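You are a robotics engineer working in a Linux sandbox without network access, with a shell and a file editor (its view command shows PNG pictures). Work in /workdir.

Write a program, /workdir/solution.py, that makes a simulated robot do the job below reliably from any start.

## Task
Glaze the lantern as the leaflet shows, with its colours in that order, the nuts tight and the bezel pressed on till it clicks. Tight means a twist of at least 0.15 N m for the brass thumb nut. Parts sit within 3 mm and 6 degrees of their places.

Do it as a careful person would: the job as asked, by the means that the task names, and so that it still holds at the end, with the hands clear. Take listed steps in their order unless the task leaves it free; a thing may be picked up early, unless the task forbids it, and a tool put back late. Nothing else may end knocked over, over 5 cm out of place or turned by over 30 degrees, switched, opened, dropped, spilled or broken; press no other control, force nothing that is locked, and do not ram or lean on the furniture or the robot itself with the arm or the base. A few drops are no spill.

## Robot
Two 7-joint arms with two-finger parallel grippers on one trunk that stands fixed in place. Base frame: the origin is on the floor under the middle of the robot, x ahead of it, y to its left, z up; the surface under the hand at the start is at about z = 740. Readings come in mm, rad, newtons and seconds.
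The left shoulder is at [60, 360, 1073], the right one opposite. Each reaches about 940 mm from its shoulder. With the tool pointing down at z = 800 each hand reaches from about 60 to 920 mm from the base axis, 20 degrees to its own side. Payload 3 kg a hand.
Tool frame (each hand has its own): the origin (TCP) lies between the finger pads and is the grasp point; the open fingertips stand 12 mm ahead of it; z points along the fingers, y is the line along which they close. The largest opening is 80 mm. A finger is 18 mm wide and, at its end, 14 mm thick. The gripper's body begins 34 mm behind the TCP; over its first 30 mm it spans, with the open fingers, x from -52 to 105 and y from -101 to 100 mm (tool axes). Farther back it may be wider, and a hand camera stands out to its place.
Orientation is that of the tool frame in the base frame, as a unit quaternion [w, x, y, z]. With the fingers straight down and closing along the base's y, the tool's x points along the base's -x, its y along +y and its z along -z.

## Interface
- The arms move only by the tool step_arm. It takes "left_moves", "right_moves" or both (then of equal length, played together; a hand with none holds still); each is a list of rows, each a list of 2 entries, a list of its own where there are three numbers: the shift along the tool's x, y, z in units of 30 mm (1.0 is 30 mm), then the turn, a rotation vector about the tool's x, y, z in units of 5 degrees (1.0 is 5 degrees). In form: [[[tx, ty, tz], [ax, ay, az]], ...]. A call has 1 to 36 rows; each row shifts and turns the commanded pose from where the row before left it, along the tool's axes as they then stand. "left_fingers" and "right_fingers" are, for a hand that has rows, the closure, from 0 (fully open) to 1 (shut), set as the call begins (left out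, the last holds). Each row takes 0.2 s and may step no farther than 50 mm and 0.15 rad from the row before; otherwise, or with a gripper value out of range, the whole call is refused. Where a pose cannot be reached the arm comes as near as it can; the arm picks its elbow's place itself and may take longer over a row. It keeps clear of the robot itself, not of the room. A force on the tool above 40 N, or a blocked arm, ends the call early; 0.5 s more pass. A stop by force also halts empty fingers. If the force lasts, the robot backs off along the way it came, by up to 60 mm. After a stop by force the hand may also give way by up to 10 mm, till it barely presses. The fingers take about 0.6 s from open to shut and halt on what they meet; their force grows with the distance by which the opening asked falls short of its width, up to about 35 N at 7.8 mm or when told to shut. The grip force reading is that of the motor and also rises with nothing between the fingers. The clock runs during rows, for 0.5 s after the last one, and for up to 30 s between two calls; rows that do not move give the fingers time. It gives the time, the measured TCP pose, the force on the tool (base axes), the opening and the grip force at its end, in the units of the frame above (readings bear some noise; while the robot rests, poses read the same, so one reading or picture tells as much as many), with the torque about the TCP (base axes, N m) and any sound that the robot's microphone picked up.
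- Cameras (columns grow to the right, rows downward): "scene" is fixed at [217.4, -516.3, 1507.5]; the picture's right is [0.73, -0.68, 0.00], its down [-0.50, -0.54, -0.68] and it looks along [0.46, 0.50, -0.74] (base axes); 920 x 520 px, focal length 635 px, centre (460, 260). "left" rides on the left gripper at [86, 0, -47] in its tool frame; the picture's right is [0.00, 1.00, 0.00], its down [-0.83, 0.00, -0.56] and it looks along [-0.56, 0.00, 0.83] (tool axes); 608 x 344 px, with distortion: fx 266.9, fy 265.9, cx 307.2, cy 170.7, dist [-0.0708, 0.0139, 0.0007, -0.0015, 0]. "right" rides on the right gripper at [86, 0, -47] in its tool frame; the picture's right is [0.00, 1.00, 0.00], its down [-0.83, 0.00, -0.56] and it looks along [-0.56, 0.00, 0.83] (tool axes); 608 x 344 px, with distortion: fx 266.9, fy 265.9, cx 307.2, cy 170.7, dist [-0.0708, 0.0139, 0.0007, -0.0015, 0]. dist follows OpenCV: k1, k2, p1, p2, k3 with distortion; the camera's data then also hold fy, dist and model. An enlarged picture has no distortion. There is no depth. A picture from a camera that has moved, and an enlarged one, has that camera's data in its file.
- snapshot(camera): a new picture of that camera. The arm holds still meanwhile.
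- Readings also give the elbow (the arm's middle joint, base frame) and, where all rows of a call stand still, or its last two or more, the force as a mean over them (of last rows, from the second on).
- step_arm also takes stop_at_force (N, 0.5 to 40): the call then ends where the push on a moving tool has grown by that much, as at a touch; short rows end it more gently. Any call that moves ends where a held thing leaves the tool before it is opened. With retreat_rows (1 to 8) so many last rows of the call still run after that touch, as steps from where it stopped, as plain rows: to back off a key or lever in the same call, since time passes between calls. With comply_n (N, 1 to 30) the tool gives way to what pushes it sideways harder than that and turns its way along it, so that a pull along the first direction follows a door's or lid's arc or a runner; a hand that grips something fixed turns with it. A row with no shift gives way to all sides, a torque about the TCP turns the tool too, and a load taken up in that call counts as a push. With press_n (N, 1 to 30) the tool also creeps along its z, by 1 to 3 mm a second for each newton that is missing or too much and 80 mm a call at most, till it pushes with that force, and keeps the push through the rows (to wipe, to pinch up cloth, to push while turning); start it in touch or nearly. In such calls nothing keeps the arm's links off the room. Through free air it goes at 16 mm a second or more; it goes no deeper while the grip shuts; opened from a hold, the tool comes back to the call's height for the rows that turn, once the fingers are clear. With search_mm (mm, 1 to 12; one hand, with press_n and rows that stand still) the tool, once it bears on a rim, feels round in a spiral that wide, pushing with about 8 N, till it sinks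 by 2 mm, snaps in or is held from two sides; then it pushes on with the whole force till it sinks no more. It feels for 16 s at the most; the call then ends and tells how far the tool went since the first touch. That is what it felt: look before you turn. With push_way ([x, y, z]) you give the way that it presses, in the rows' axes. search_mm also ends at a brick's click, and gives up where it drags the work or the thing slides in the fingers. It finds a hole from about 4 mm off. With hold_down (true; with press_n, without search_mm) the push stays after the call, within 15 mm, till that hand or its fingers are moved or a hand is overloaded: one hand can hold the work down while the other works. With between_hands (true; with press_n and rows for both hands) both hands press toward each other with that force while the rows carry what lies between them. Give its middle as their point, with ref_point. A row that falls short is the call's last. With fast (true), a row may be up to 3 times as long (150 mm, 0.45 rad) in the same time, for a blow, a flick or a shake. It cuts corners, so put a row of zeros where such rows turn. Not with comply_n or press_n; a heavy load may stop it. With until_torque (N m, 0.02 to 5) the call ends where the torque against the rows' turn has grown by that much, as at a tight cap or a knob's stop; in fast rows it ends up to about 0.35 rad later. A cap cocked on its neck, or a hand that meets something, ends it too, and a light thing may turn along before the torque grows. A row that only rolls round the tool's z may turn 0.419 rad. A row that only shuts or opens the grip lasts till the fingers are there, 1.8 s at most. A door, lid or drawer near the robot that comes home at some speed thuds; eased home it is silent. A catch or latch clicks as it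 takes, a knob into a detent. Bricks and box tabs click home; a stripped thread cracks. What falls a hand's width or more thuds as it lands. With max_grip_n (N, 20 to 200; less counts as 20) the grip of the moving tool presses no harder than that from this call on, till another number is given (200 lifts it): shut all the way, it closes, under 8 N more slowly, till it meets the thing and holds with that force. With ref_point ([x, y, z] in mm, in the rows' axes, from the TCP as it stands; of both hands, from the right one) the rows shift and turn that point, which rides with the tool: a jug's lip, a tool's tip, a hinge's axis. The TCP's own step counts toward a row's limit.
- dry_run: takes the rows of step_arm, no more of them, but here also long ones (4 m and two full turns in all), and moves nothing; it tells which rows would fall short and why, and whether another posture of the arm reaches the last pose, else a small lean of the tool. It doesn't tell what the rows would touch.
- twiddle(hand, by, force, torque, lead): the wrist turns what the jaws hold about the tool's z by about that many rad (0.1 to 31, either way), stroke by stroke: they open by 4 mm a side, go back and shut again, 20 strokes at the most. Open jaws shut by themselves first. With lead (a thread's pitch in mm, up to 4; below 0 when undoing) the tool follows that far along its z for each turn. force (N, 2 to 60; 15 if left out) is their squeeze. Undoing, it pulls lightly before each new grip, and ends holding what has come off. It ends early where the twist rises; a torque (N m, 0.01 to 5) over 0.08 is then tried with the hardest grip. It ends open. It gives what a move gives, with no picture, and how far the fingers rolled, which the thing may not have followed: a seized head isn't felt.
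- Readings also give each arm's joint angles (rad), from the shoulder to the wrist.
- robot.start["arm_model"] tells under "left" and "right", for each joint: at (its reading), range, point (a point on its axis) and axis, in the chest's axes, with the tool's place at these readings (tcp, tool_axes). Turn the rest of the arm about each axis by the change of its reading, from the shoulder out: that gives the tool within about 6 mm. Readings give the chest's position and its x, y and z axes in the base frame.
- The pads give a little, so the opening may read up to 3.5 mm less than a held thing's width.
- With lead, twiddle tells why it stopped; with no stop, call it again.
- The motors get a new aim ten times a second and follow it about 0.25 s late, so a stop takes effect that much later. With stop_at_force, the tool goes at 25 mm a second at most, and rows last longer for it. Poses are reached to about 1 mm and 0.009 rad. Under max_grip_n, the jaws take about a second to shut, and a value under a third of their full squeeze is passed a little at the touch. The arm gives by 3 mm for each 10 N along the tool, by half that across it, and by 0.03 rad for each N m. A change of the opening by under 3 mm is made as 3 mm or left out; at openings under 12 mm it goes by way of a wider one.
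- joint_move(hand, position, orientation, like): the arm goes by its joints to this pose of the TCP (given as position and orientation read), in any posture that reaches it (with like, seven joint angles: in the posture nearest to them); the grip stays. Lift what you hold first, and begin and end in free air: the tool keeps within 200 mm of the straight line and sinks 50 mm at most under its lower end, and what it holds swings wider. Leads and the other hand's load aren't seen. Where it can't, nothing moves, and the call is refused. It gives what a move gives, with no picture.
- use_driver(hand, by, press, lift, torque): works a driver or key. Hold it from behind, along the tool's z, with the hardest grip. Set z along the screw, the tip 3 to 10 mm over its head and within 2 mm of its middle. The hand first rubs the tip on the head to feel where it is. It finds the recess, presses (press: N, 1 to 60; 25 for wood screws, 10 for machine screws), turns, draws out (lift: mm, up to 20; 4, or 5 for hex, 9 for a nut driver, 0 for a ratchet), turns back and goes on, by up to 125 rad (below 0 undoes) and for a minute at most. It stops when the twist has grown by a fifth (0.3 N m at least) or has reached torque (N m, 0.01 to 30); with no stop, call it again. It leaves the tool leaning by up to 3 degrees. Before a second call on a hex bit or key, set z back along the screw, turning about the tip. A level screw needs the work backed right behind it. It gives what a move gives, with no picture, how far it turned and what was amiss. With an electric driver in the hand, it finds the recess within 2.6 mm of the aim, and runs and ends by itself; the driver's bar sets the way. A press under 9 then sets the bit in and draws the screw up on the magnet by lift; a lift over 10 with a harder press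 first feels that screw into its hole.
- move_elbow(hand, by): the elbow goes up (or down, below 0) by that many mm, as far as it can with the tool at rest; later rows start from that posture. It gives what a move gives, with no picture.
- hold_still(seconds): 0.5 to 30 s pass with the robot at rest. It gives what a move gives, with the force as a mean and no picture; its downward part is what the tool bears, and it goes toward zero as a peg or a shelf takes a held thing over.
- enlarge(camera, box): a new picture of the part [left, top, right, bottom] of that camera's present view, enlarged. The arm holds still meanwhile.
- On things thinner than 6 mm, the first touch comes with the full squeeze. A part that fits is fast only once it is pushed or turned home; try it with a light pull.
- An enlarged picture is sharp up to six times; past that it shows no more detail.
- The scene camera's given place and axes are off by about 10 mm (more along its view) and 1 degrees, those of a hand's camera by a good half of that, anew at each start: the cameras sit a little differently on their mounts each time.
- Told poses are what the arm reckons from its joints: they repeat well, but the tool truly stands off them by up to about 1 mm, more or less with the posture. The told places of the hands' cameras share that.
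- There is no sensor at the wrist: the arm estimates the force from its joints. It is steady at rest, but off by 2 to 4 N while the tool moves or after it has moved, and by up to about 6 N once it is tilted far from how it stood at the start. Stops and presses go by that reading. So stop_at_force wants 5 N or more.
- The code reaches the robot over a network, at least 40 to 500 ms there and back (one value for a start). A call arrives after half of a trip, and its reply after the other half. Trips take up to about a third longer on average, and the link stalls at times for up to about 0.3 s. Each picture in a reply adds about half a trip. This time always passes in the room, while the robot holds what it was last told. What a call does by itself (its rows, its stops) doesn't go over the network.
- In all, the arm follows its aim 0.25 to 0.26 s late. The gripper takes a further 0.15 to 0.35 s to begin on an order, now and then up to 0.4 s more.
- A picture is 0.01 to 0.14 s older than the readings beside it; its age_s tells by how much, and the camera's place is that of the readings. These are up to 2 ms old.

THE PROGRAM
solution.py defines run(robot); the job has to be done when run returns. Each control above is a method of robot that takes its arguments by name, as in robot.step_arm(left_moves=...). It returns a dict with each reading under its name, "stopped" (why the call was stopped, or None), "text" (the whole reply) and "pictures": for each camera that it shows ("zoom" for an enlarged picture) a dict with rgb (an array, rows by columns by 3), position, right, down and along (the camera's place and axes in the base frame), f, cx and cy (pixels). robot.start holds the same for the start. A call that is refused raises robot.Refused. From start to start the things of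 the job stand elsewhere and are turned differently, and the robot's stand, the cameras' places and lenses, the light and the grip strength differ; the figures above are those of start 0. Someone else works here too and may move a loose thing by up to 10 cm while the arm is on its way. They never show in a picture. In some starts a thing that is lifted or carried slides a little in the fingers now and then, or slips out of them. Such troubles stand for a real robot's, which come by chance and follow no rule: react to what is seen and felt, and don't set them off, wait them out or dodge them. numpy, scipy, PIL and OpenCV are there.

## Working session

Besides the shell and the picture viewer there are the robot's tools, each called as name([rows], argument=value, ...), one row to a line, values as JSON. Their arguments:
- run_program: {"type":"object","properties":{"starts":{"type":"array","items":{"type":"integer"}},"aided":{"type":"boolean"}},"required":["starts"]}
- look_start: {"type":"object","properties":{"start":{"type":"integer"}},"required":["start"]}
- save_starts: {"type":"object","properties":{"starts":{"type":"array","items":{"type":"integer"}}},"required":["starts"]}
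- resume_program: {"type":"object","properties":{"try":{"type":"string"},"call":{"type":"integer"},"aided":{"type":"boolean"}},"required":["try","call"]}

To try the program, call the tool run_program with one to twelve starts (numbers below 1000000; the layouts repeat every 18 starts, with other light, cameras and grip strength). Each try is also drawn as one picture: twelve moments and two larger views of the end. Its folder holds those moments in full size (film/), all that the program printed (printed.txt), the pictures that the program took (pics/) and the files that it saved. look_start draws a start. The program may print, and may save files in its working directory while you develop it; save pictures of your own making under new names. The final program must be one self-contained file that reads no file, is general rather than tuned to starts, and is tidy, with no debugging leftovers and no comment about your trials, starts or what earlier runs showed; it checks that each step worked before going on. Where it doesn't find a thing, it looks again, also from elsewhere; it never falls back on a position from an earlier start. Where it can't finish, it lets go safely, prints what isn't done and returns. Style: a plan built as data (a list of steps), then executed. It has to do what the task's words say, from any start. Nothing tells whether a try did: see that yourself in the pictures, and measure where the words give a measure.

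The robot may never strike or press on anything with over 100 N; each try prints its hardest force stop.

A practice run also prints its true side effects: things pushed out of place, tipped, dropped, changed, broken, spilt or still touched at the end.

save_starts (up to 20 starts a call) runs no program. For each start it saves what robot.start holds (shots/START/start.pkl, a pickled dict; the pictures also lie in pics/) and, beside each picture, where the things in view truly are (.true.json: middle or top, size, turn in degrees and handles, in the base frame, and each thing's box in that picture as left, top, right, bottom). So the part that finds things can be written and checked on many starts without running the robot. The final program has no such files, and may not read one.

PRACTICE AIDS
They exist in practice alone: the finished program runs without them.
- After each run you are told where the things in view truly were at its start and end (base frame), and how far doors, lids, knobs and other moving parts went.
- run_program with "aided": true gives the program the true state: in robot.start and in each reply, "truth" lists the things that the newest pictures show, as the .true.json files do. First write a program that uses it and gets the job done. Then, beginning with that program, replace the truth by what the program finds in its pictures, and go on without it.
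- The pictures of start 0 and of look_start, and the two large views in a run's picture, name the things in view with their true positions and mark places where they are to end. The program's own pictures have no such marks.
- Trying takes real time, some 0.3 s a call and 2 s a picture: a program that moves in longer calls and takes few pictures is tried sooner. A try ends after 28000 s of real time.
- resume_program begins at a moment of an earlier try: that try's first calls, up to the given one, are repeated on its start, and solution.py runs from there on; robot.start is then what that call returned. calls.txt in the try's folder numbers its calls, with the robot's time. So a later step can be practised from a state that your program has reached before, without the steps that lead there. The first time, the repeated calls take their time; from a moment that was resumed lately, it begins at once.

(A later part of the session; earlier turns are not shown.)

```bash
cd /workdir/dev; cat s6_job.py; cat trace.py
```

```text
# ---------------------------------------------------------------- the job

BOARD_GUESS = 760
FARTHEST_STUD, LONGEST_PULL = 862, 42
TOUCH, SNAP_FORCE, TIGHT, JAMMED = 9, 32, .28, .42
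FREE_TURNS, MOST_TURNS = 4.5, 11
MOUNT_SPREAD, SLACK_SPREAD = (5, 5, 5, .7, .7, .7), (.5, .5, .5, .1, .1, .1)
NUDGES = ((0, 0), (0, 0), (0, 1.3), (0, -1.3), (1.1, 0), (-1.1, 0), (0, 2.6), (0, -2.6))


class Lost(Trouble):
    """A thing is not where it was thought to be."""


class Job:
    def __init__(self, robot):
        self.arms = self.left, self.right = Arm(robot, "left"), Arm(robot, "right")
        self.scene, self.frame, self.board, self.level = [], None, None, BOARD_GUESS
        self.held = self.taken_from = None
        self.failures = Trouble, robot.Refused

    def all_of(self, kind, fitted=False):
        return [thing for thing in self.scene if thing.kind is kind and thing.fitted == fitted]

    def other(self, arm):
        return self.left if arm is self.right else self.right

    # Getting about

    def travel(self, arm, tool, gap=None, load=None):
        """Moves the hand, and the load that it holds, over everything to the pose."""
        if distance(arm.aim, tool) < 2.5 and angle_between(arm.aim, tool) < 1:
            return
        points = np.vstack([hand_points(80)] + ([carry(self.held, np.vstack(load.kind.bodies))] if load else []))
        depth = max(-(points @ end[2, :3]).min() for end in (arm.aim, tool))
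        top = max((thing.corners()[:, 2].max() for thing in self.scene if thing is not load and thing.kind is not SURROUNDINGS),
                  default=self.level + 200)
        for _ in range(2):
            arrived = arm.follow(arm.route(arm.aim, tool, top + depth + 15) + [tool], gap)
            arm.lift_elbow()
            arm.settle()
            if arrived:
                return
            if load and arm.gap < load.kind.holds[0].width / 3:
                raise Lost(f"the {load.kind.name} slipped out")
        raise Trouble(f"the {arm.side} arm did not get through")

    def park(self, arm):
        self.travel(arm, attitude(0, 0, (600, 560 * arm.outward, self.level + 270)))

    def look_from(self, arm, target, yaw, tilt, away, points=None):
        """Takes the hand to where it sees the target, as nearly as it can, and takes a picture."""
        tool = arm.viewpoint(target, yaw, tilt, away)
        tool = raised(tool, Obstacles(self.scene).lift(carry(raised(tool, -25), hand_points(80))))
        self.travel(arm, arm.within_reach(tool, EASY_STRETCH), 0)
        return arm.look(points)

    # Finding things

    def find_frame(self):
        for arm, x, y in ((self.right, 600, -100), (self.left, 600, 150), (self.right, 500, -350)):
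            self.park(self.other(arm))
            self.travel(arm, attitude(0, 0, (x, y, self.level + 360)), 0)
            view = arm.look()
            for frame in guesses(view, FRAME, self.level, tiles((400, -600), (1000, 600)))[:3]:
                fit([(view, frame)], standing(frame), [])
                if support([view], frame, []) > SEEN:
                    frame.fitted = True
                    return frame
        raise Trouble("the lantern's frame was not found")

    def calibrate(self):
        """Looks at the frame from all sides and at the fingers, to learn where it and the two cameras truly are."""
        middle, views, pads = carry(self.frame.pose, (0, 0, 70)), [], []
        for arm in (self.right, self.left):
            self.park(self.other(arm))
            for turn, tilt, away, aside in ((-50, 0, 260, 60), (20, 15, 300, -110), (95, -5, 260, 70), (165, -15, 250, -40)):
                yaw = arm.bearing(middle) - arm.outward * turn
                views.append(self.look_from(arm, middle + polar(aside, yaw + 90), yaw, tilt, away, self.frame.corners()))
                if tilt > 0:
                    thing = Thing(SHUT_PADS, arm.pose)
                    pads.append((arm.look(carry(arm.pose, SHUT_PADS.rims[0][0]), 35), thing))
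                    pads[-1][0].fingers = []
        beliefs = standing(self.frame, 20, 5, 15) | as_is(self.left.mount, MOUNT_SPREAD) | as_is(self.right.mount, MOUNT_SPREAD)
        for view in views:
            beliefs |= as_is(view.slack, SLACK_SPREAD)
        sightings = [(view, self.frame) for view in views]
        fit(sightings, beliefs, [], 22, (5, 5, 4, 3))
        fit(sightings + pads, beliefs, [], 4, (3, 2, 1.2, 1))
        turn_to_match(views, self.frame, STUD_SET, self.scene)
        self.level = self.frame.pose[2, 3]

    def missing(self):
        counts = {kind: count - sum(thing.kind is kind for thing in self.scene) for kind, count in PARTS.items()}
        return {kind: count for kind, count in counts.items() if count}

    def search(self, sites, reach):
        """Looks at the sites, from more sides if need be, till all missing things are found."""
        views = []
        for turns in ((-40, 10, 60), (-15, 100)):
            searched = []
            for site in sites:
                arm = min(self.arms, key=lambda each: np.linalg.norm(site - each.shoulder))
                self.park(self.other(arm))
                views += [self.look_from(arm, site, arm.bearing(site) - arm.outward * turn, 0, 340) for turn in turns]
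                places = [place for place in tiles(site - reach, site + reach) if place[0] < self.board.pose[0, 3] + 150]
                searched += [(view, places) for view in views[-2:]]
            for kind, count in self.missing().items():
                leads = [guesses(view, kind, self.level, places) for view, places in searched]
                for thing in recognise(views, leads, count, self.scene):
                    if kind is ROOF:
                        turn_to_match(views, thing, HOLE_SET, self.scene)
                    self.scene.append(thing)
            if not self.missing():
                return

    def search_board(self):
        self.search([self.board.pose[:3, 3] + (-50, y, 20) for y in (200, -200)], 220)

    def survey(self):
        self.frame = self.find_frame()
        self.board = Thing(SURROUNDINGS, pose(self.frame.pose[:3, 3]))
        self.scene += [self.frame, self.board]
        self.calibrate()
        self.board.pose = pose(self.frame.pose[:3, 3], (0, 0, wrap(heading(self.frame.pose), 60)))
        self.search_board()
        self.scene += [Thing(HOLDER, thing.pose) for thing in self.scene if thing.kind.symmetry == 180]

    def draw_near(self):
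        """Where a stud is too far off for a hand to turn its nut, slides the frame a little by the opposite post."""
        def reach(angle):
            stud = carry(self.frame.pose, polar(POST_RING, angle))
            return min(((np.hypot(*(stud - arm.shoulder)[:2]), arm) for arm in self.arms), key=lambda entry: entry[0])

        angle = max(STUDS, key=lambda each: reach(each)[0])
        away, arm = reach(angle)
        if away < FARTHEST_STUD:
            return
        post = self.frame.pose @ spin(angle + 180) @ pose((POST_RING - 2, 0, POST_TOP - 28))
        tool = min((post @ attitude(yaw) for yaw in (90, -90)), key=arm.strain)
        pull = post[:3, 0] * LONGEST_PULL
        self.park(self.other(arm))
        self.travel(arm, raised(tool, 65), 40)
        if arm.feel(tool, 6, TOUCH + 3):
            arm.grip(0)
            arm.follow(arm.line(arm.aim, shifted(arm.aim, pull), 3))
            self.frame.pose = shifted(self.frame.pose, (arm.pose - tool)[:3, 3] * (1, 1, 0))
            arm.grip(40)
        arm.move(raised(arm.aim, 65), 15)
        self.calibrate()

    def find_again(self, arm, thing):
        arm.grip(arm.gap + 12)
        arm.move(raised(arm.aim, 30), 10)
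        self.scene.remove(thing)
        self.search([np.array([*thing.pose[:2, 3], self.level + 20])], 160)
        if self.missing():
            self.search_board()

    def inspect(self, arm, thing, base, belief):
        """Measures the thing and what it is fitted on with both cameras; tells how well the thing shows."""
        watcher, before = self.other(arm), base.pose
        points = np.vstack([thing.corners(), base.corners()])
        side = self.look_from(watcher, carry(self.frame.pose, (0, 0, 130)), -60 * watcher.outward, 34, 400, points)
        side.fingers += [*arm.fingers(), Thing(HAND, arm.pose)]
        views = [arm.look(points), side]
        beliefs = standing(base, 1.5, .5, .7) | as_is(side.slack, 2 * np.array(SLACK_SPREAD))
        fit([(view, base) for view in views], beliefs, self.scene, 0, (4, 3, 2))
        tries = []
        for reach in (0, 12):
            thing.pose = belief[thing][0]
            fit([(view, thing) for view in views], belief, self.scene, reach, (4, 3, 2))
            tries.append((support(views, thing, self.scene, 1.2), thing.pose))
        thing.pose = max(tries, key=lambda entry: entry[0])[1]
        fit([(view, each) for view in views for each in (thing, base)], beliefs | belief, self.scene, 0, (2, 1.2, 1))
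        for each in self.scene:
            if each.fitted and each not in (thing, base):
                each.pose = base.pose @ inverse(before) @ each.pose
        return support(views, thing, self.scene)

    # Fitting one thing

    def seat(self, step):
        return self.all_of(step.on, True)[0].pose @ step.seat

    def choose(self, step, later):
        """The best transfer for the step. Of the last two things of a kind, the other must reach its seat too."""
        def best(for_step, things, without=None):
            scene = [thing for thing in self.scene if thing is not without]
            return best_transfer(self.arms, things, self.seat(for_step), for_step.entry, scene)

        things = self.all_of(step.kind)
        if not things:
            raise Trouble(f"no {step.kind.name} was found")
        if len(things) == 2:
            last = next(each for each in later if each.kind is step.kind)
            pairs = [(best(step, [one]), best(last, [other], one)) for one, other in (things, things[::-1])]
            transfer = min(pairs, key=lambda pair: sum(each.cost if each else 1000 for each in pair))[0]
        else:
            transfer = best(step, things)
        if not transfer:
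            raise Trouble(f"the {step.kind.name} cannot be brought to its seat")
        return transfer

    def check_grip(self, transfer):
        if not transfer.hold.fits(transfer.arm.gap):
            self.held = None
            raise Lost(f"the {transfer.thing.kind.name} is not in the fingers")

    def pick(self, transfer):
        arm, thing, hold = transfer.arm, transfer.thing, transfer.hold
        if (thing.pose - self.frame.pose)[1, 3] * arm.outward < 60 or distance(self.other(arm).aim, self.frame.pose) < 330:
            self.park(self.other(arm))
        self.travel(arm, raised(transfer.pick_pose(), 70), hold.width + 2 * hold.play)
        expected, view = thing.pose, arm.look(thing.corners(), 30)
        fit([(view, thing)], standing(thing, 2, 2), self.scene, 5)
        if support([view], thing, self.scene) < SEEN or distance(expected, thing.pose) > 5:
            raise Lost(f"the {thing.kind.name} is not where it was")
        arm.move(raised(transfer.pick_pose(), 22))
        if not any(arm.feel(transfer.pick_pose(), 5, TOUCH + 3) or distance(arm.pose, transfer.pick_pose()) < 3
                   for _ in range(2)):
            raise Lost(f"something is in the way to the {thing.kind.name}")
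        arm.grip(0)
        self.check_grip(transfer)
        self.taken_from = thing.pose @ spin(transfer.picking.turn)
        self.held = inverse(arm.pose) @ self.taken_from
        self.held[1, 3] = 0
        lifted = arm.move(raised(arm.aim, 20), 7)
        self.check_grip(transfer)
        if not lifted:
            raise Lost(f"what the fingers hold is not a loose {thing.kind.name}")

    def insert(self, transfer, step):
        """Holds the thing over its seat, measures both, and lowers it. Where it catches, it is lifted and tried anew."""
        arm, thing = transfer.arm, transfer.thing
        base, hand = self.all_of(step.on, True)[0], hand_points(transfer.hold.width + transfer.hold.release)
        obstacles = Obstacles([each for each in self.scene if each is not thing])

        def seated(nudge=(0, 0)):
            return self.seat(step) @ pose((*nudge, 0)) @ spin(transfer.placing.turn) @ inverse(self.held)

        clear = max(step.entry, transfer.placing.lift)
        self.travel(arm, raised(seated(), clear + 14), load=thing)
        for nudge in NUDGES:
            for _ in range(3):
                self.check_grip(transfer)
                thing.pose = arm.pose @ self.held
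                before = seated()
                self.inspect(arm, thing, base, as_is(thing, (2.5, 2.5, 5, transfer.hold.sway, transfer.hold.sway, 1.5)))
                self.held = inverse(arm.pose) @ thing.pose
                if np.hypot(*(before - seated())[:2, 3]) < 2.5:
                    break
                arm.move(raised(seated(), clear + 14))
            tool = seated(nudge)
            rest = max(step.perch, obstacles.lift(carry(raised(tool, step.perch), hand)) + step.perch)
            end = rest if rest > step.perch else rest - 2
            arm.move(raised(tool, clear + 4))
            mouth = raised(tool, max(clear - 6, end))
            arm.follow(arm.line(arm.aim, mouth, 2) + arm.line(mouth, raised(tool, end), 5), stop_at_force=TOUCH)
            self.check_grip(transfer)
            if arm.pose[2, 3] - tool[2, 3] < rest + 2.5 and (not step.fasten or step.fasten(self, transfer, step)):
                return
            arm.move(raised(arm.aim, tool[2, 3] + clear + 14 - arm.aim[2, 3]), 8)
            arm.move(raised(seated(), clear + 14))
        raise Trouble(f"the {thing.kind.name} does not go in")

    def release(self, transfer):
        arm = transfer.arm
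        arm.grip(transfer.hold.width + transfer.hold.release)
        self.held = None
        over = raised(arm.aim, 24)
        arm.follow(arm.line(arm.aim, over, 8) + arm.line(over, arm.within_reach(raised(over, 50))))

    def confirm(self, transfer, step):
        """Looks whether the thing sits in its place."""
        arm, thing, base = transfer.arm, transfer.thing, self.all_of(step.on, True)[0]
        for turn in (-40, 40, None):
            thing.pose = self.seat(step) @ spin(transfer.placing.turn)
            shown = self.inspect(arm, thing, base, standing(thing, .7, .5, 4))
            if shown > SEEN and distance(thing.pose, self.seat(step)) < 2.5:
                thing.fitted = True
                return
            if turn:
                site = thing.middle()
                self.look_from(arm, site, arm.bearing(site) + turn, 0, 220)
        raise Trouble(f"the {thing.kind.name} is not seen in its place")

    def put_back(self, transfer):
        arm = transfer.arm
        tool = self.taken_from @ inverse(self.held)
        self.park(self.other(arm))
        self.travel(arm, raised(tool, 25), load=transfer.thing)
        arm.feel(raised(tool, -1), 3, TOUCH)
        transfer.thing.pose = self.taken_from
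        self.release(transfer)

    def do(self, step, later):
        for _ in range(5):
            transfer = self.choose(step, later)
            try:
                self.pick(transfer)
                self.insert(transfer, step)
                self.release(transfer)
                self.confirm(transfer, step)
                return
            except Lost:
                self.held = None
                self.find_again(transfer.arm, transfer.thing)
            except self.failures:
                if self.held is not None:
                    self.put_back(transfer)
                elif transfer.arm.gap < transfer.hold.width + 2:
                    self.release(transfer)
                raise
        raise Trouble(f"the {step.kind.name} could not be held")

    # Fastening

    def screw_down(self, transfer, step):
        """Turns the nut clockwise, stroke by stroke, till it keeps stopping the hand; tells whether it took the thread."""
        arm, hold, stroke, seat = transfer.arm, transfer.hold, transfer.placing.stroke, self.seat(step)
        gripped, stud = arm.pose, carry(arm.pose, self.held[:3, 3] * (1, 0, 1))[:2]
        if not arm.follow(arc(raised(gripped, -1.5), stud, arm.aim, stroke, 6)):
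            return False
        stud, turned, stops = pivot(gripped, arm.pose), stroke, 0
        if not arm.holds_fast():
            return False
        self.held, level = None, seat[2, 3] + NUT_GRIP - hold.tip - transfer.picking.lift
        for _ in range(MOST_TURNS * 360 // stroke):
            start = pose((*stud, level), (0, 0, heading(seat) + transfer.placing.turn)) @ transfer.grasp
            arm.grip(hold.width + hold.release)
            arm.follow(arc(start, stud, arm.aim, 0, 22), fast=True)
            arm.settle()
            arm.grip(0)
            if not hold.fits(arm.gap):
                raise Trouble("the fingers miss the nut on its stud")
            gripped, nearly_home = arm.pose, turned > FREE_TURNS * 360
            free = arm.follow(arc(start, stud, arm.aim, stroke, 3 if stops else ROW_TURN),
                              until_torque=TIGHT if nearly_home else JAMMED)
            angle = (heading(gripped) - heading(arm.pose) + 20) % 360 - 20
            turned += angle
            if free:
                stud, stops = pivot(gripped, arm.pose), 0
            elif not stops or angle < 25:
                stops += 1
            if stops == 3:
                return True
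        raise Trouble("the nut does not get tight")

    def press_home(self, transfer, step):
        """Presses the bezel down; tells whether it clicked."""
        arm = transfer.arm
        for _ in range(3):
            arm.feel(raised(arm.aim, -14), 1, SNAP_FORCE)
            if "snap" in arm.reply["text"] or "click" in arm.reply["text"]:
                return True
        return False


@dataclass
class Step:
    """Fit a thing of this kind. Entry and perch tell how far over its seat it meets the lantern and comes to rest."""
    kind: Kind
    on: Kind
    seat: np.ndarray
    entry: float
    perch: float = 0
    fasten: object = None


def in_face(angle, height):
    return pose(polar(FACE_RING, angle, height), (0, 0, angle))


PLAN = [
    Step(CANDLE, FRAME, pose((0, 0, FLOOR)), CUP_RIM - FLOOR),
    Step(CHIMNEY, FRAME, pose((0, 0, FLOOR)), 91),
    *(Step(pane, FRAME, in_face(angle, FLOOR), POST_TOP - FLOOR)
      for pane, angle in zip((ORANGE_PANE, GREEN_PANE, BLUE_PANE) * 2, (180, 240, 300, 0, 60, 120))),
    *(Step(FRIEZE, FRAME, in_face(angle, PANE_TOP), POST_TOP - PANE_TOP) for angle in (0, 60, 300, 120, 240, 180)),
    Step(ROOF, FRAME, pose((0, 0, POST_TOP)), STUD_TIP - POST_TOP),
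    *(Step(NUT, FRAME, pose(polar(POST_RING, angle, ROOF_TOP)), STUD_TIP - ROOF_TOP, NUT_PERCH, Job.screw_down)
      for angle in STUDS),
    Step(ROUNDEL, ROOF, pose((0, 0, 35.3)), 3),
    Step(BEZEL, ROOF, pose((0, 0, 22.3)), 17.5, 3.2, Job.press_home),
]


def run(robot):
    job, to_do = Job(robot), list(PLAN)
    try:
        job.survey()
        job.draw_near()
        while to_do:
            job.do(to_do[0], to_do[1:])
            to_do.pop(0)
    except job.failures as trouble:
        print(f"Stopped: {trouble}. Not fitted: {', '.join(step.kind.name for step in to_do)}.")
    for arm in job.arms:
        job.park(arm)
    if not to_do:
        print("The lantern is glazed.")


# ======== development tracing
import sys, time, pickle, os, traceback
T0 = time.time(); LOG = None; JOB = None; NPIC = [0]; CALLS = [0]; TRUTH = [[]]; LASTT = [0]
def say(*a): print(f'{LASTT[0]:4.0f}', *a, file=LOG, flush=True)
def six(T): return np.r_[T[:3, 3], turn_of(T)]
def fmt(v, n=1): return '[' + ' '.join(f'{x:.{n}f}' for x in np.ravel(v)) + ']'
class Spy:
    def __init__(s, r): s.r = r; s.start = r.start; s.Refused = r.Refused
    def __getattr__(s, name):
        def call(**kw):
            r = getattr(s.r, name)(**kw); CALLS[0] += 1; LASTT[0] = r.get('t', LASTT[0])
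            if name == 'enlarge': TRUTH[0] = r.get('truth') or []
            h = [l for l in r['text'].split('\n') if l.startswith('heard')]
            if h: say('   HEARD', h)
            return r
        return call
def wrapm(cls, name):
    def deco(f):
        old = getattr(cls, name); setattr(cls, name, lambda s, *a, **k: f(old, s, *a, **k))
    return deco
@wrapm(Arm, 'follow')
def _(old, s, way, gap=None, **g):
    ok = old(s, way, gap, **g); r = s.reply; e = six(inverse(way[-1]) @ s.pose)
    tag = 'F' if 'stop_at_force' in g else 'T' if 'until_torque' in g else 'g' if gap is not None and len(way) == 1 else 'm'
    say(f'   .{tag}', s.side[0], len(way), 'ok' if ok else 'NO', fmt(s.pose[:3, 3]), f'y{heading(s.pose):.0f}', 'e', fmt(s.pose[:3, 3] - way[-1][:3, 3]), f'{np.linalg.norm(e[3:]):.1f}', 'F', fmt(r[s.side + '_wrist_force'], 0), f'Tz {s.torque[2]:.2f} Tt {-s.torque @ s.pose[:3, 2]:.2f} gap {s.gap}', 'j', fmt(r[s.side + '_joint angles'][:3]), (r['stopped'] or '')[:90].replace('stopped in ', ''))
    return ok
@wrapm(Arm, 'look')
def _(old, s, *a, **k):
    real = s.robot.enlarge; got = {}
    class Once:
        def enlarge(_, **kw): got.update(real(**kw)); return got
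    keep, s.robot = s.robot, Once(); v = old(s, *a, **k); s.robot = keep
    NPIC[0] += 1; v.n = NPIC[0]; pic = dict(got['pictures']['zoom']); rgb = pic.pop('rgb')
    cv2.imwrite(f'v{v.n:03d}.png', rgb[:, :, ::-1])
    pic.update(side=s.side, tool=s.pose, gap=s.gap, mount=s.mount.pose, truth=TRUTH[0], scene=dump_scene(JOB), other=(JOB.other(s).pose, JOB.other(s).gap))
    pickle.dump(pic, open(f'v{v.n:03d}.pkl', 'wb')); return v
def dump_scene(j): return [(t.kind.name, t.pose.copy(), t.fitted) for t in j.scene]
NAMES = {'candle': 'battery candle', 'chimney': 'glass chimney', 'frieze': 'leaded frieze', 'roof': 'lantern roof', 'roundel': 'red glass roundel'}
def vs_truth(t, truth=None):
    n = NAMES.get(t.kind.name, t.kind.name.replace(' ', ' lantern ')); c = [x for x in truth or TRUTH[0] if x['name'] == n]
    if not c: return ''
    mid = carry(t.pose, [0, 0, {'candle': 45, 'chimney': 47.3, 'frieze': 15, 'roof': 19, 'roundel': 2.1}.get(t.kind.name, 35)])
    x = min(c, key=lambda x: np.linalg.norm(x['centre'] - mid)); return 'true-est ' + fmt(x['centre'] - mid) + (f" tilt {x['tilt']}" if x.get('tilt') else '')
_support = support
def support(views, thing, scene, *a):
    s = _support(views, thing, scene, *a)
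    if hasattr(views[0], 'n') and not QUIET[0]: say('   sup', thing.kind.name, [v.n for v in views], f'{s:.2f}')
    return s
QUIET = [0]
_recognise = recognise
def recognise(views, *a):
    QUIET[0] = 1; found = _recognise(views, *a); QUIET[0] = 0
    say(' found', found and found[0].kind.name, f'wall {time.time() - T0:.0f}', *[fmt(t.pose[:2, 3] - JOB.frame.pose[:2, 3], 0) + f'{wrap(heading(t.pose), t.kind.symmetry or 1):.0f}/{sorted(contrast(v, t, JOB.scene) for v in views)[-2]:.2f}/{_support(views, t, JOB.scene):.2f}' for t in found]); return found
@wrapm(Job, 'calibrate')
def _(old, s):
    old(s); say('CAL', fmt(six(s.frame.pose), 2), 'L', fmt(six(s.left.mount.pose), 2), 'R', fmt(six(s.right.mount.pose), 2))
@wrapm(Job, 'choose')
def _(old, s, step, later):
    b = old(s, step, later); tilt = np.degrees(np.arctan2(-b.grasp[2, 0], -b.grasp[2, 2]))
    say(f'== {len(PLAN) - len(later) - 1} {step.kind.name} {heading(step.seat):.0f} {b.arm.side} cost {b.cost:.0f} w{b.hold.width} tilt {tilt:.0f} drop {b.placing.lift:.1f} stroke {b.placing.stroke} from', fmt((b.thing.pose - s.frame.pose)[:2, 3], 0), f'call {CALLS[0]} wall {time.time() - T0:.0f}'); return b
@wrapm(Job, 'pick')
def _(old, s, b):
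    before = b.thing.pose
    try: old(s, b)
    finally: say(' pick d', fmt(six(inverse(before) @ b.thing.pose)), vs_truth(b.thing))
@wrapm(Job, 'inspect')
def _(old, s, arm, thing, base, belief):
    a, b = thing.pose, base.pose; r = old(s, arm, thing, base, belief)
    say(' hover' if s.held is not None else ' check', f'v{NPIC[0]} sup {r:.2f} d', fmt(six(inverse(a) @ thing.pose)), 'base d', fmt(six(inverse(b) @ base.pose)[[0, 1, 2, 5]]), 'at', fmt(np.r_[base.pose[:3, 3], heading(base.pose)]), vs_truth(thing)); return r
@wrapm(Arm, 'lift_elbow')
def _(old, s):
    a, p = s.reply, s.pose; old(s)
    if s.reply is not a: say('   elbow', s.side[0], fmt(a[s.side + '_joint angles']), fmt(s.reply[s.side + '_joint angles']), fmt(s.pose[:3, 3] - p[:3, 3]))
@wrapm(Job, 'confirm')
def _(old, s, b, step):
    try: old(s, b, step)
    except Trouble: say(' CONFIRM FAIL'); b.thing.pose = s.seat(step) @ spin(b.placing.turn); b.thing.fitted = True
_screw = Job.screw_down
def screw(s, b, step):
    try: ok = _screw(s, b, step)
    except Trouble as t: say(' SCREW FAIL', t); ok = True
    if ok:
        arm = b.arm; tt = lambda: -arm.torque @ arm.pose[:3, 2]; out = []
        for k in range(2):
            arm.grip(27.5); here = arm.aim; c = carry(here, (inverse(b.grasp))[:3, 3])[:2]
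            st = pose((*c, 0), (0, 0, wrap(heading(s.seat(step) @ spin(b.placing.turn) @ b.grasp) - heading(here)))) @ pose((*-c, 0)) @ here
            arm.follow(arc(st, c, arm.aim, 0, 8)); arm.settle(); arm.grip(0); t0 = tt()
            arm.follow(arc(st, c, arm.aim, 15, 3)); t1 = tt(); g = arm.reply[arm.side + '_grasp_force']
            arm.grip(27.5); out.append(f'{t0:.2f} {t1:.2f} {tt():.2f} g{g}')
        say(' PROOF', out)
    return ok
for _s in PLAN:
    if _s.fasten is _screw: _s.fasten = screw
@wrapm(Job, 'find_again')
def _(old, s, arm, thing): say(' LOST', sys.exc_info()[1]); old(s, arm, thing)
@wrapm(Job, 'do')
def _(old, s, step, later):
    pickle.dump(dict(call=CALLS[0], npic=NPIC[0], done=len(PLAN) - len(later) - 1, scene=dump_scene(s), level=s.level, arms=[dict(aim=a.aim, mount=a.mount.pose, eye=a.eye, shoulder=a.shoulder, lens={k: v for k, v in a.lens.items() if k != 'rgb'}) for a in s.arms]), open(f'state{len(PLAN) - len(later) - 1:02d}.pkl', 'wb'))
    if len(PLAN) - len(later) - 1 >= STOP: raise Trouble('dev stop')
    old(s, step, later)
@wrapm(Job, '__init__')
def _(old, s, robot):
    global JOB; JOB = s; old(s, robot)
@wrapm(Job, 'survey')
def _(old, s):
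    if not STATE: return old(s)
    K = {k.name: k for k in globals().values() if isinstance(k, Kind)}
    s.scene = [Thing(K[n], p, f) for n, p, f in STATE['scene']]; s.frame, s.board = s.scene[:2]; s.level = STATE['level']
    for a, d in zip(s.arms, STATE['arms']): a.aim, a.mount.pose, a.eye, a.shoulder = d['aim'], d['mount'], d['eye'], d['shoulder']
_run = run; FULL = list(PLAN)
def run(robot):
    global LOG; LOG = open('log.txt', 'w'); PLAN[:] = [s for s in FULL if s.kind.name.split()[-1] not in SKIP]
    if STATE:
        robot.start = dict(robot.start); CALLS[0] = STATE['call']; NPIC[0] = STATE['npic']
        if 'left_position' not in robot.start: robot.start = robot.hold_still(seconds=.5); CALLS[0] += 1
        robot.start['arm_model'] = {s: dict(point=[[60, y, 0]]) for s, y in (('left', 360), ('right', -360))}; robot.start['chest position'] = [0, 0, 1073]
        robot.start['pictures'] = {s: dict(d['lens'], rgb=np.zeros((344, 608, 3))) for s, d in zip(('left', 'right'), STATE['arms'])}
        old = Job.do; Job.do = lambda s, step, later: old(s, step, later) if len(PLAN) - len(later) - 1 >= STATE['done'] else None
    try: _run(Spy(robot))
    except Exception: say(traceback.format_exc()); raise
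    say('END', f'wall {time.time() - T0:.0f}')
```

```bash
cd /workdir/dev; cat off.py; cat sub.py; cat lg.sh; cat layout.py p1.py; ls /workdir /workdir/runs | head -80
```

```text
import sys, glob, pickle, time, os
exec(''.join(open(f).read() for f in sorted(glob.glob('/workdir/dev/s[0-9]_*.py'))))
OFFS = {0: (0, 1, 4, 6, 7, 9), -50: (2, 3, 15), -100: (5, 10), -150: (8, 16), 50: (11, 12, 14, 17, 13)}
def FS(s): return np.array([770. + 50 * (s % 18 == 13), -100 + [k for k in OFFS if s % 18 in OFFS[k]][0], 760])
def six(T): return np.r_[T[:3, 3], turn_of(T)]
def fmt(v, n=1): return '[' + ' '.join(f'{x:.{n}f}' for x in np.ravel(v)) + ']'
def fingers_at(tool, gap): return [Thing(FINGER, tool @ spin(a) @ pose((0, gap / 2, 0))) for a in (0, 180)]
KINDS = {k.name: k for k in list(globals().values()) if isinstance(k, Kind)}
def load(run, n, mounts=None):
    p = pickle.load(open(f'{run}/v{n:03d}.pkl', 'rb')); p['rgb'] = cv2.imread(f'{run}/v{n:03d}.png')[:, :, ::-1]
    v = View(p, mounts[p['side']] if mounts else Offset(p['mount']), fingers_at(p['tool'], p['gap']))
    v.rgb = p['rgb']; v.tool = p['tool']; v.name = f'{run}/{n}'; v.truth = p.get('truth'); v.side = p['side']; v.gap = p['gap']; v.other = p['other']
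    v.scene = [Thing(KINDS[n], q, f) for n, q, f in p['scene']]; return v
def draw(v, things, scene, span=2.5):
    im = v.rgb[:, :, ::-1].copy()
    for t in things:
        m = visible(v, t, scene); out, clear = edges(v, m, span)
        for q, c in zip(m.pixels, clear): cv2.circle(im, tuple(np.round(q).astype(int)), 0, (255, 0, 255) if c > .3 else (255, 255, 0), -1)
    cv2.putText(im, v.name[-28:], (4, 12), 0, .4, (0, 255, 255)); return im
def sheet(ims, path, cols=2):
    ims = list(ims)
    while len(ims) % cols: ims.append(0 * ims[0])
    cv2.imwrite(path, np.vstack([np.hstack(ims[i:i + cols]) for i in range(0, len(ims), cols)]))
def sub(f, a, b):
    f = '/workdir/dev/' + f; s = open(f).read(); assert s.count(a) == 1, (f, a, s.count(a)); open(f, 'w').write(s.replace(a, b))
def between(f, a, b, new):
    f = '/workdir/dev/' + f; s = open(f).read(); i = s.index(a); j = s.index(b, i + 1) if b else len(s); open(f, 'w').write(s[:i] + new + s[j:])
#!/bin/bash
# lg.sh RUN START FROMSTEP [TOSTEP] [all]: log lines of these steps
f=/workdir/runs/$1_start$2/log.txt
awk -v a=$3 -v b=${4:-$3} '/ == /{n=$3} n!=""&&n>=a&&n<=b' $f | { if [ -z "$5" ]; then grep -v -E '^ *[0-9]+ +(\.[mg] . [0-9]+ ok|sup)'; else cat; fi; } | sed -e "s# j \[[^]]*\]##" -e 's/(.* hand): the force on the tool changed.*//' -e 's/  */ /g' | cut -c1-170
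def nominal(F):
    T = [Thing(FRAME, pose(F), True), Thing(SURROUNDINGS, pose(F), True)]
    P = dict(b=BLUE_PANE, o=ORANGE_PANE, g=GREEN_PANE)
    for x, cols in ((-165, 'bog'), (-100, 'gbo')):
        for y, c in zip((125, 215, 305), cols):
            T += [Thing(P[c], pose(F + [x, y, 0])), Thing(FRIEZE, pose(F + [x, -y, 0])), Thing(HOLDER, pose(F + [x, y, 0])), Thing(HOLDER, pose(F + [x, -y, 0]))]
    for y in (-55, 0, 55): T.append(Thing(NUT, pose(F + [-150, y, 0])))
    for n, p in ((CANDLE, (-20, 300, 0)), (CHIMNEY, (72, 280, 0)), (ROUNDEL, (-20, 200, 18)), (BEZEL, (72, 175, 0)), (ROOF, (28, -245, 0))):
        T.append(Thing(n, pose(F + p)))
    return T
def face(a, z): return pose(polar(FACE_RING, a, z), (0, 0, a))
def steps(first=180, fr=None):
    A = [(first + 60 * i) % 360 for i in range(6)]
    return [(CANDLE, pose((0, 0, FLOOR)), 9), (CHIMNEY, pose((0, 0, FLOOR)), 91)] + \
  [(c, face(a, FLOOR), 102) for c, a in zip([ORANGE_PANE, GREEN_PANE, BLUE_PANE] * 2, A)] + \
  [(FRIEZE, face(a, PANE_TOP), 32) for a in fr or A] + [(ROOF, pose((0, 0, POST_TOP)), 10.5)] + \
  [(NUT, pose(polar(70, a, ROOF_TOP)), 7.5) for a in STUDS] + [(ROUNDEL, pose((0, 0, POST_TOP + 35.3)), 3), (BEZEL, pose((0, 0, POST_TOP + 22.3)), 16)]
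import pickle, time, sys
for f in 's1_geom s2_kit s3_see s4_arm s5_grasp layout'.split(): exec(open(f'dev/{f}.py').read())
class Rob: start = pickle.load(open('shots/0/start.pkl', 'rb'))
arms = [Arm(Rob, s) for s in ('left', 'right')]
for off in eval(sys.argv[1]):
    F = np.array([770 + off[0], -100 + off[1], 760.]); T = nominal(F); print('=====', off); t0 = time.time()
    for kind, seat, entry in eval(sys.argv[2]):
        b = best_transfer(arms, [t for t in T if t.kind is kind and not t.fitted], pose(F) @ seat, entry, T)
        if not b: print(kind.name, 'NONE'); t = [t for t in T if t.kind is kind and not t.fitted][0]; t.pose = pose(F) @ seat; t.fitted = True; continue
        pk = b.pick_pose(); st = pose(F) @ seat @ spin(b.placing.turn); pl = st @ b.grasp
        tilt = np.degrees(np.arctan2(-b.grasp[2, 0], -b.grasp[2, 2]))
        if b.cost > float(sys.argv[3]): print(f'{kind.name[:7]:7s} {heading(seat):4.0f} {b.arm.side[0]} c{b.cost:3.0f} w{b.hold.width:2.0f} tilt {tilt:3.0f} from {(b.thing.pose[:2,3]-F[:2]).round()} yaw {heading(pk):4.0f}->{heading(pl):4.0f} str {b.arm.stretch(pk):.0f} {b.arm.stretch(pl):.0f} drop {b.placing.lift:.1f} stroke {b.placing.stroke} g {b.grasp[:3,3].round()}')
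        b.thing.pose = st; b.thing.fitted = True
    print('time', round(time.time() - t0))
/workdir:
dev
dev_bak_0300
pics
runs
shots
solution.py
start0

/workdir/runs:
002_start0
003_start0
004_start0
005_start0
006_start0
007_start0
008_start0
009_start0
009_start11
009_start13
009_start2
009_start5
009_start8
010_start0
011_start0
011_start1
011_start10
011_start11
011_start12
011_start2
011_start3
011_start4
011_start5
011_start6
011_start7
011_start8
012_start0
013_start0
014_start0
014_start11
014_start8
015_start0
015_start11
015_start12
015_start13
015_start3
015_start5
015_start6
015_start8
016_start12
017_start12
018_start0
018_start11
018_start12
018_start13
018_start3
018_start5
018_start6
018_start8
019_start18
019_start20
019_start22
019_start23
019_start25
019_start26
019_start27
019_start29
019_start30
019_start31
019_start32
019_start49
020_start109
020_start110
020_start112
020_start115
020_start118
020_start119
020_start121
020_start122
020_start123
```

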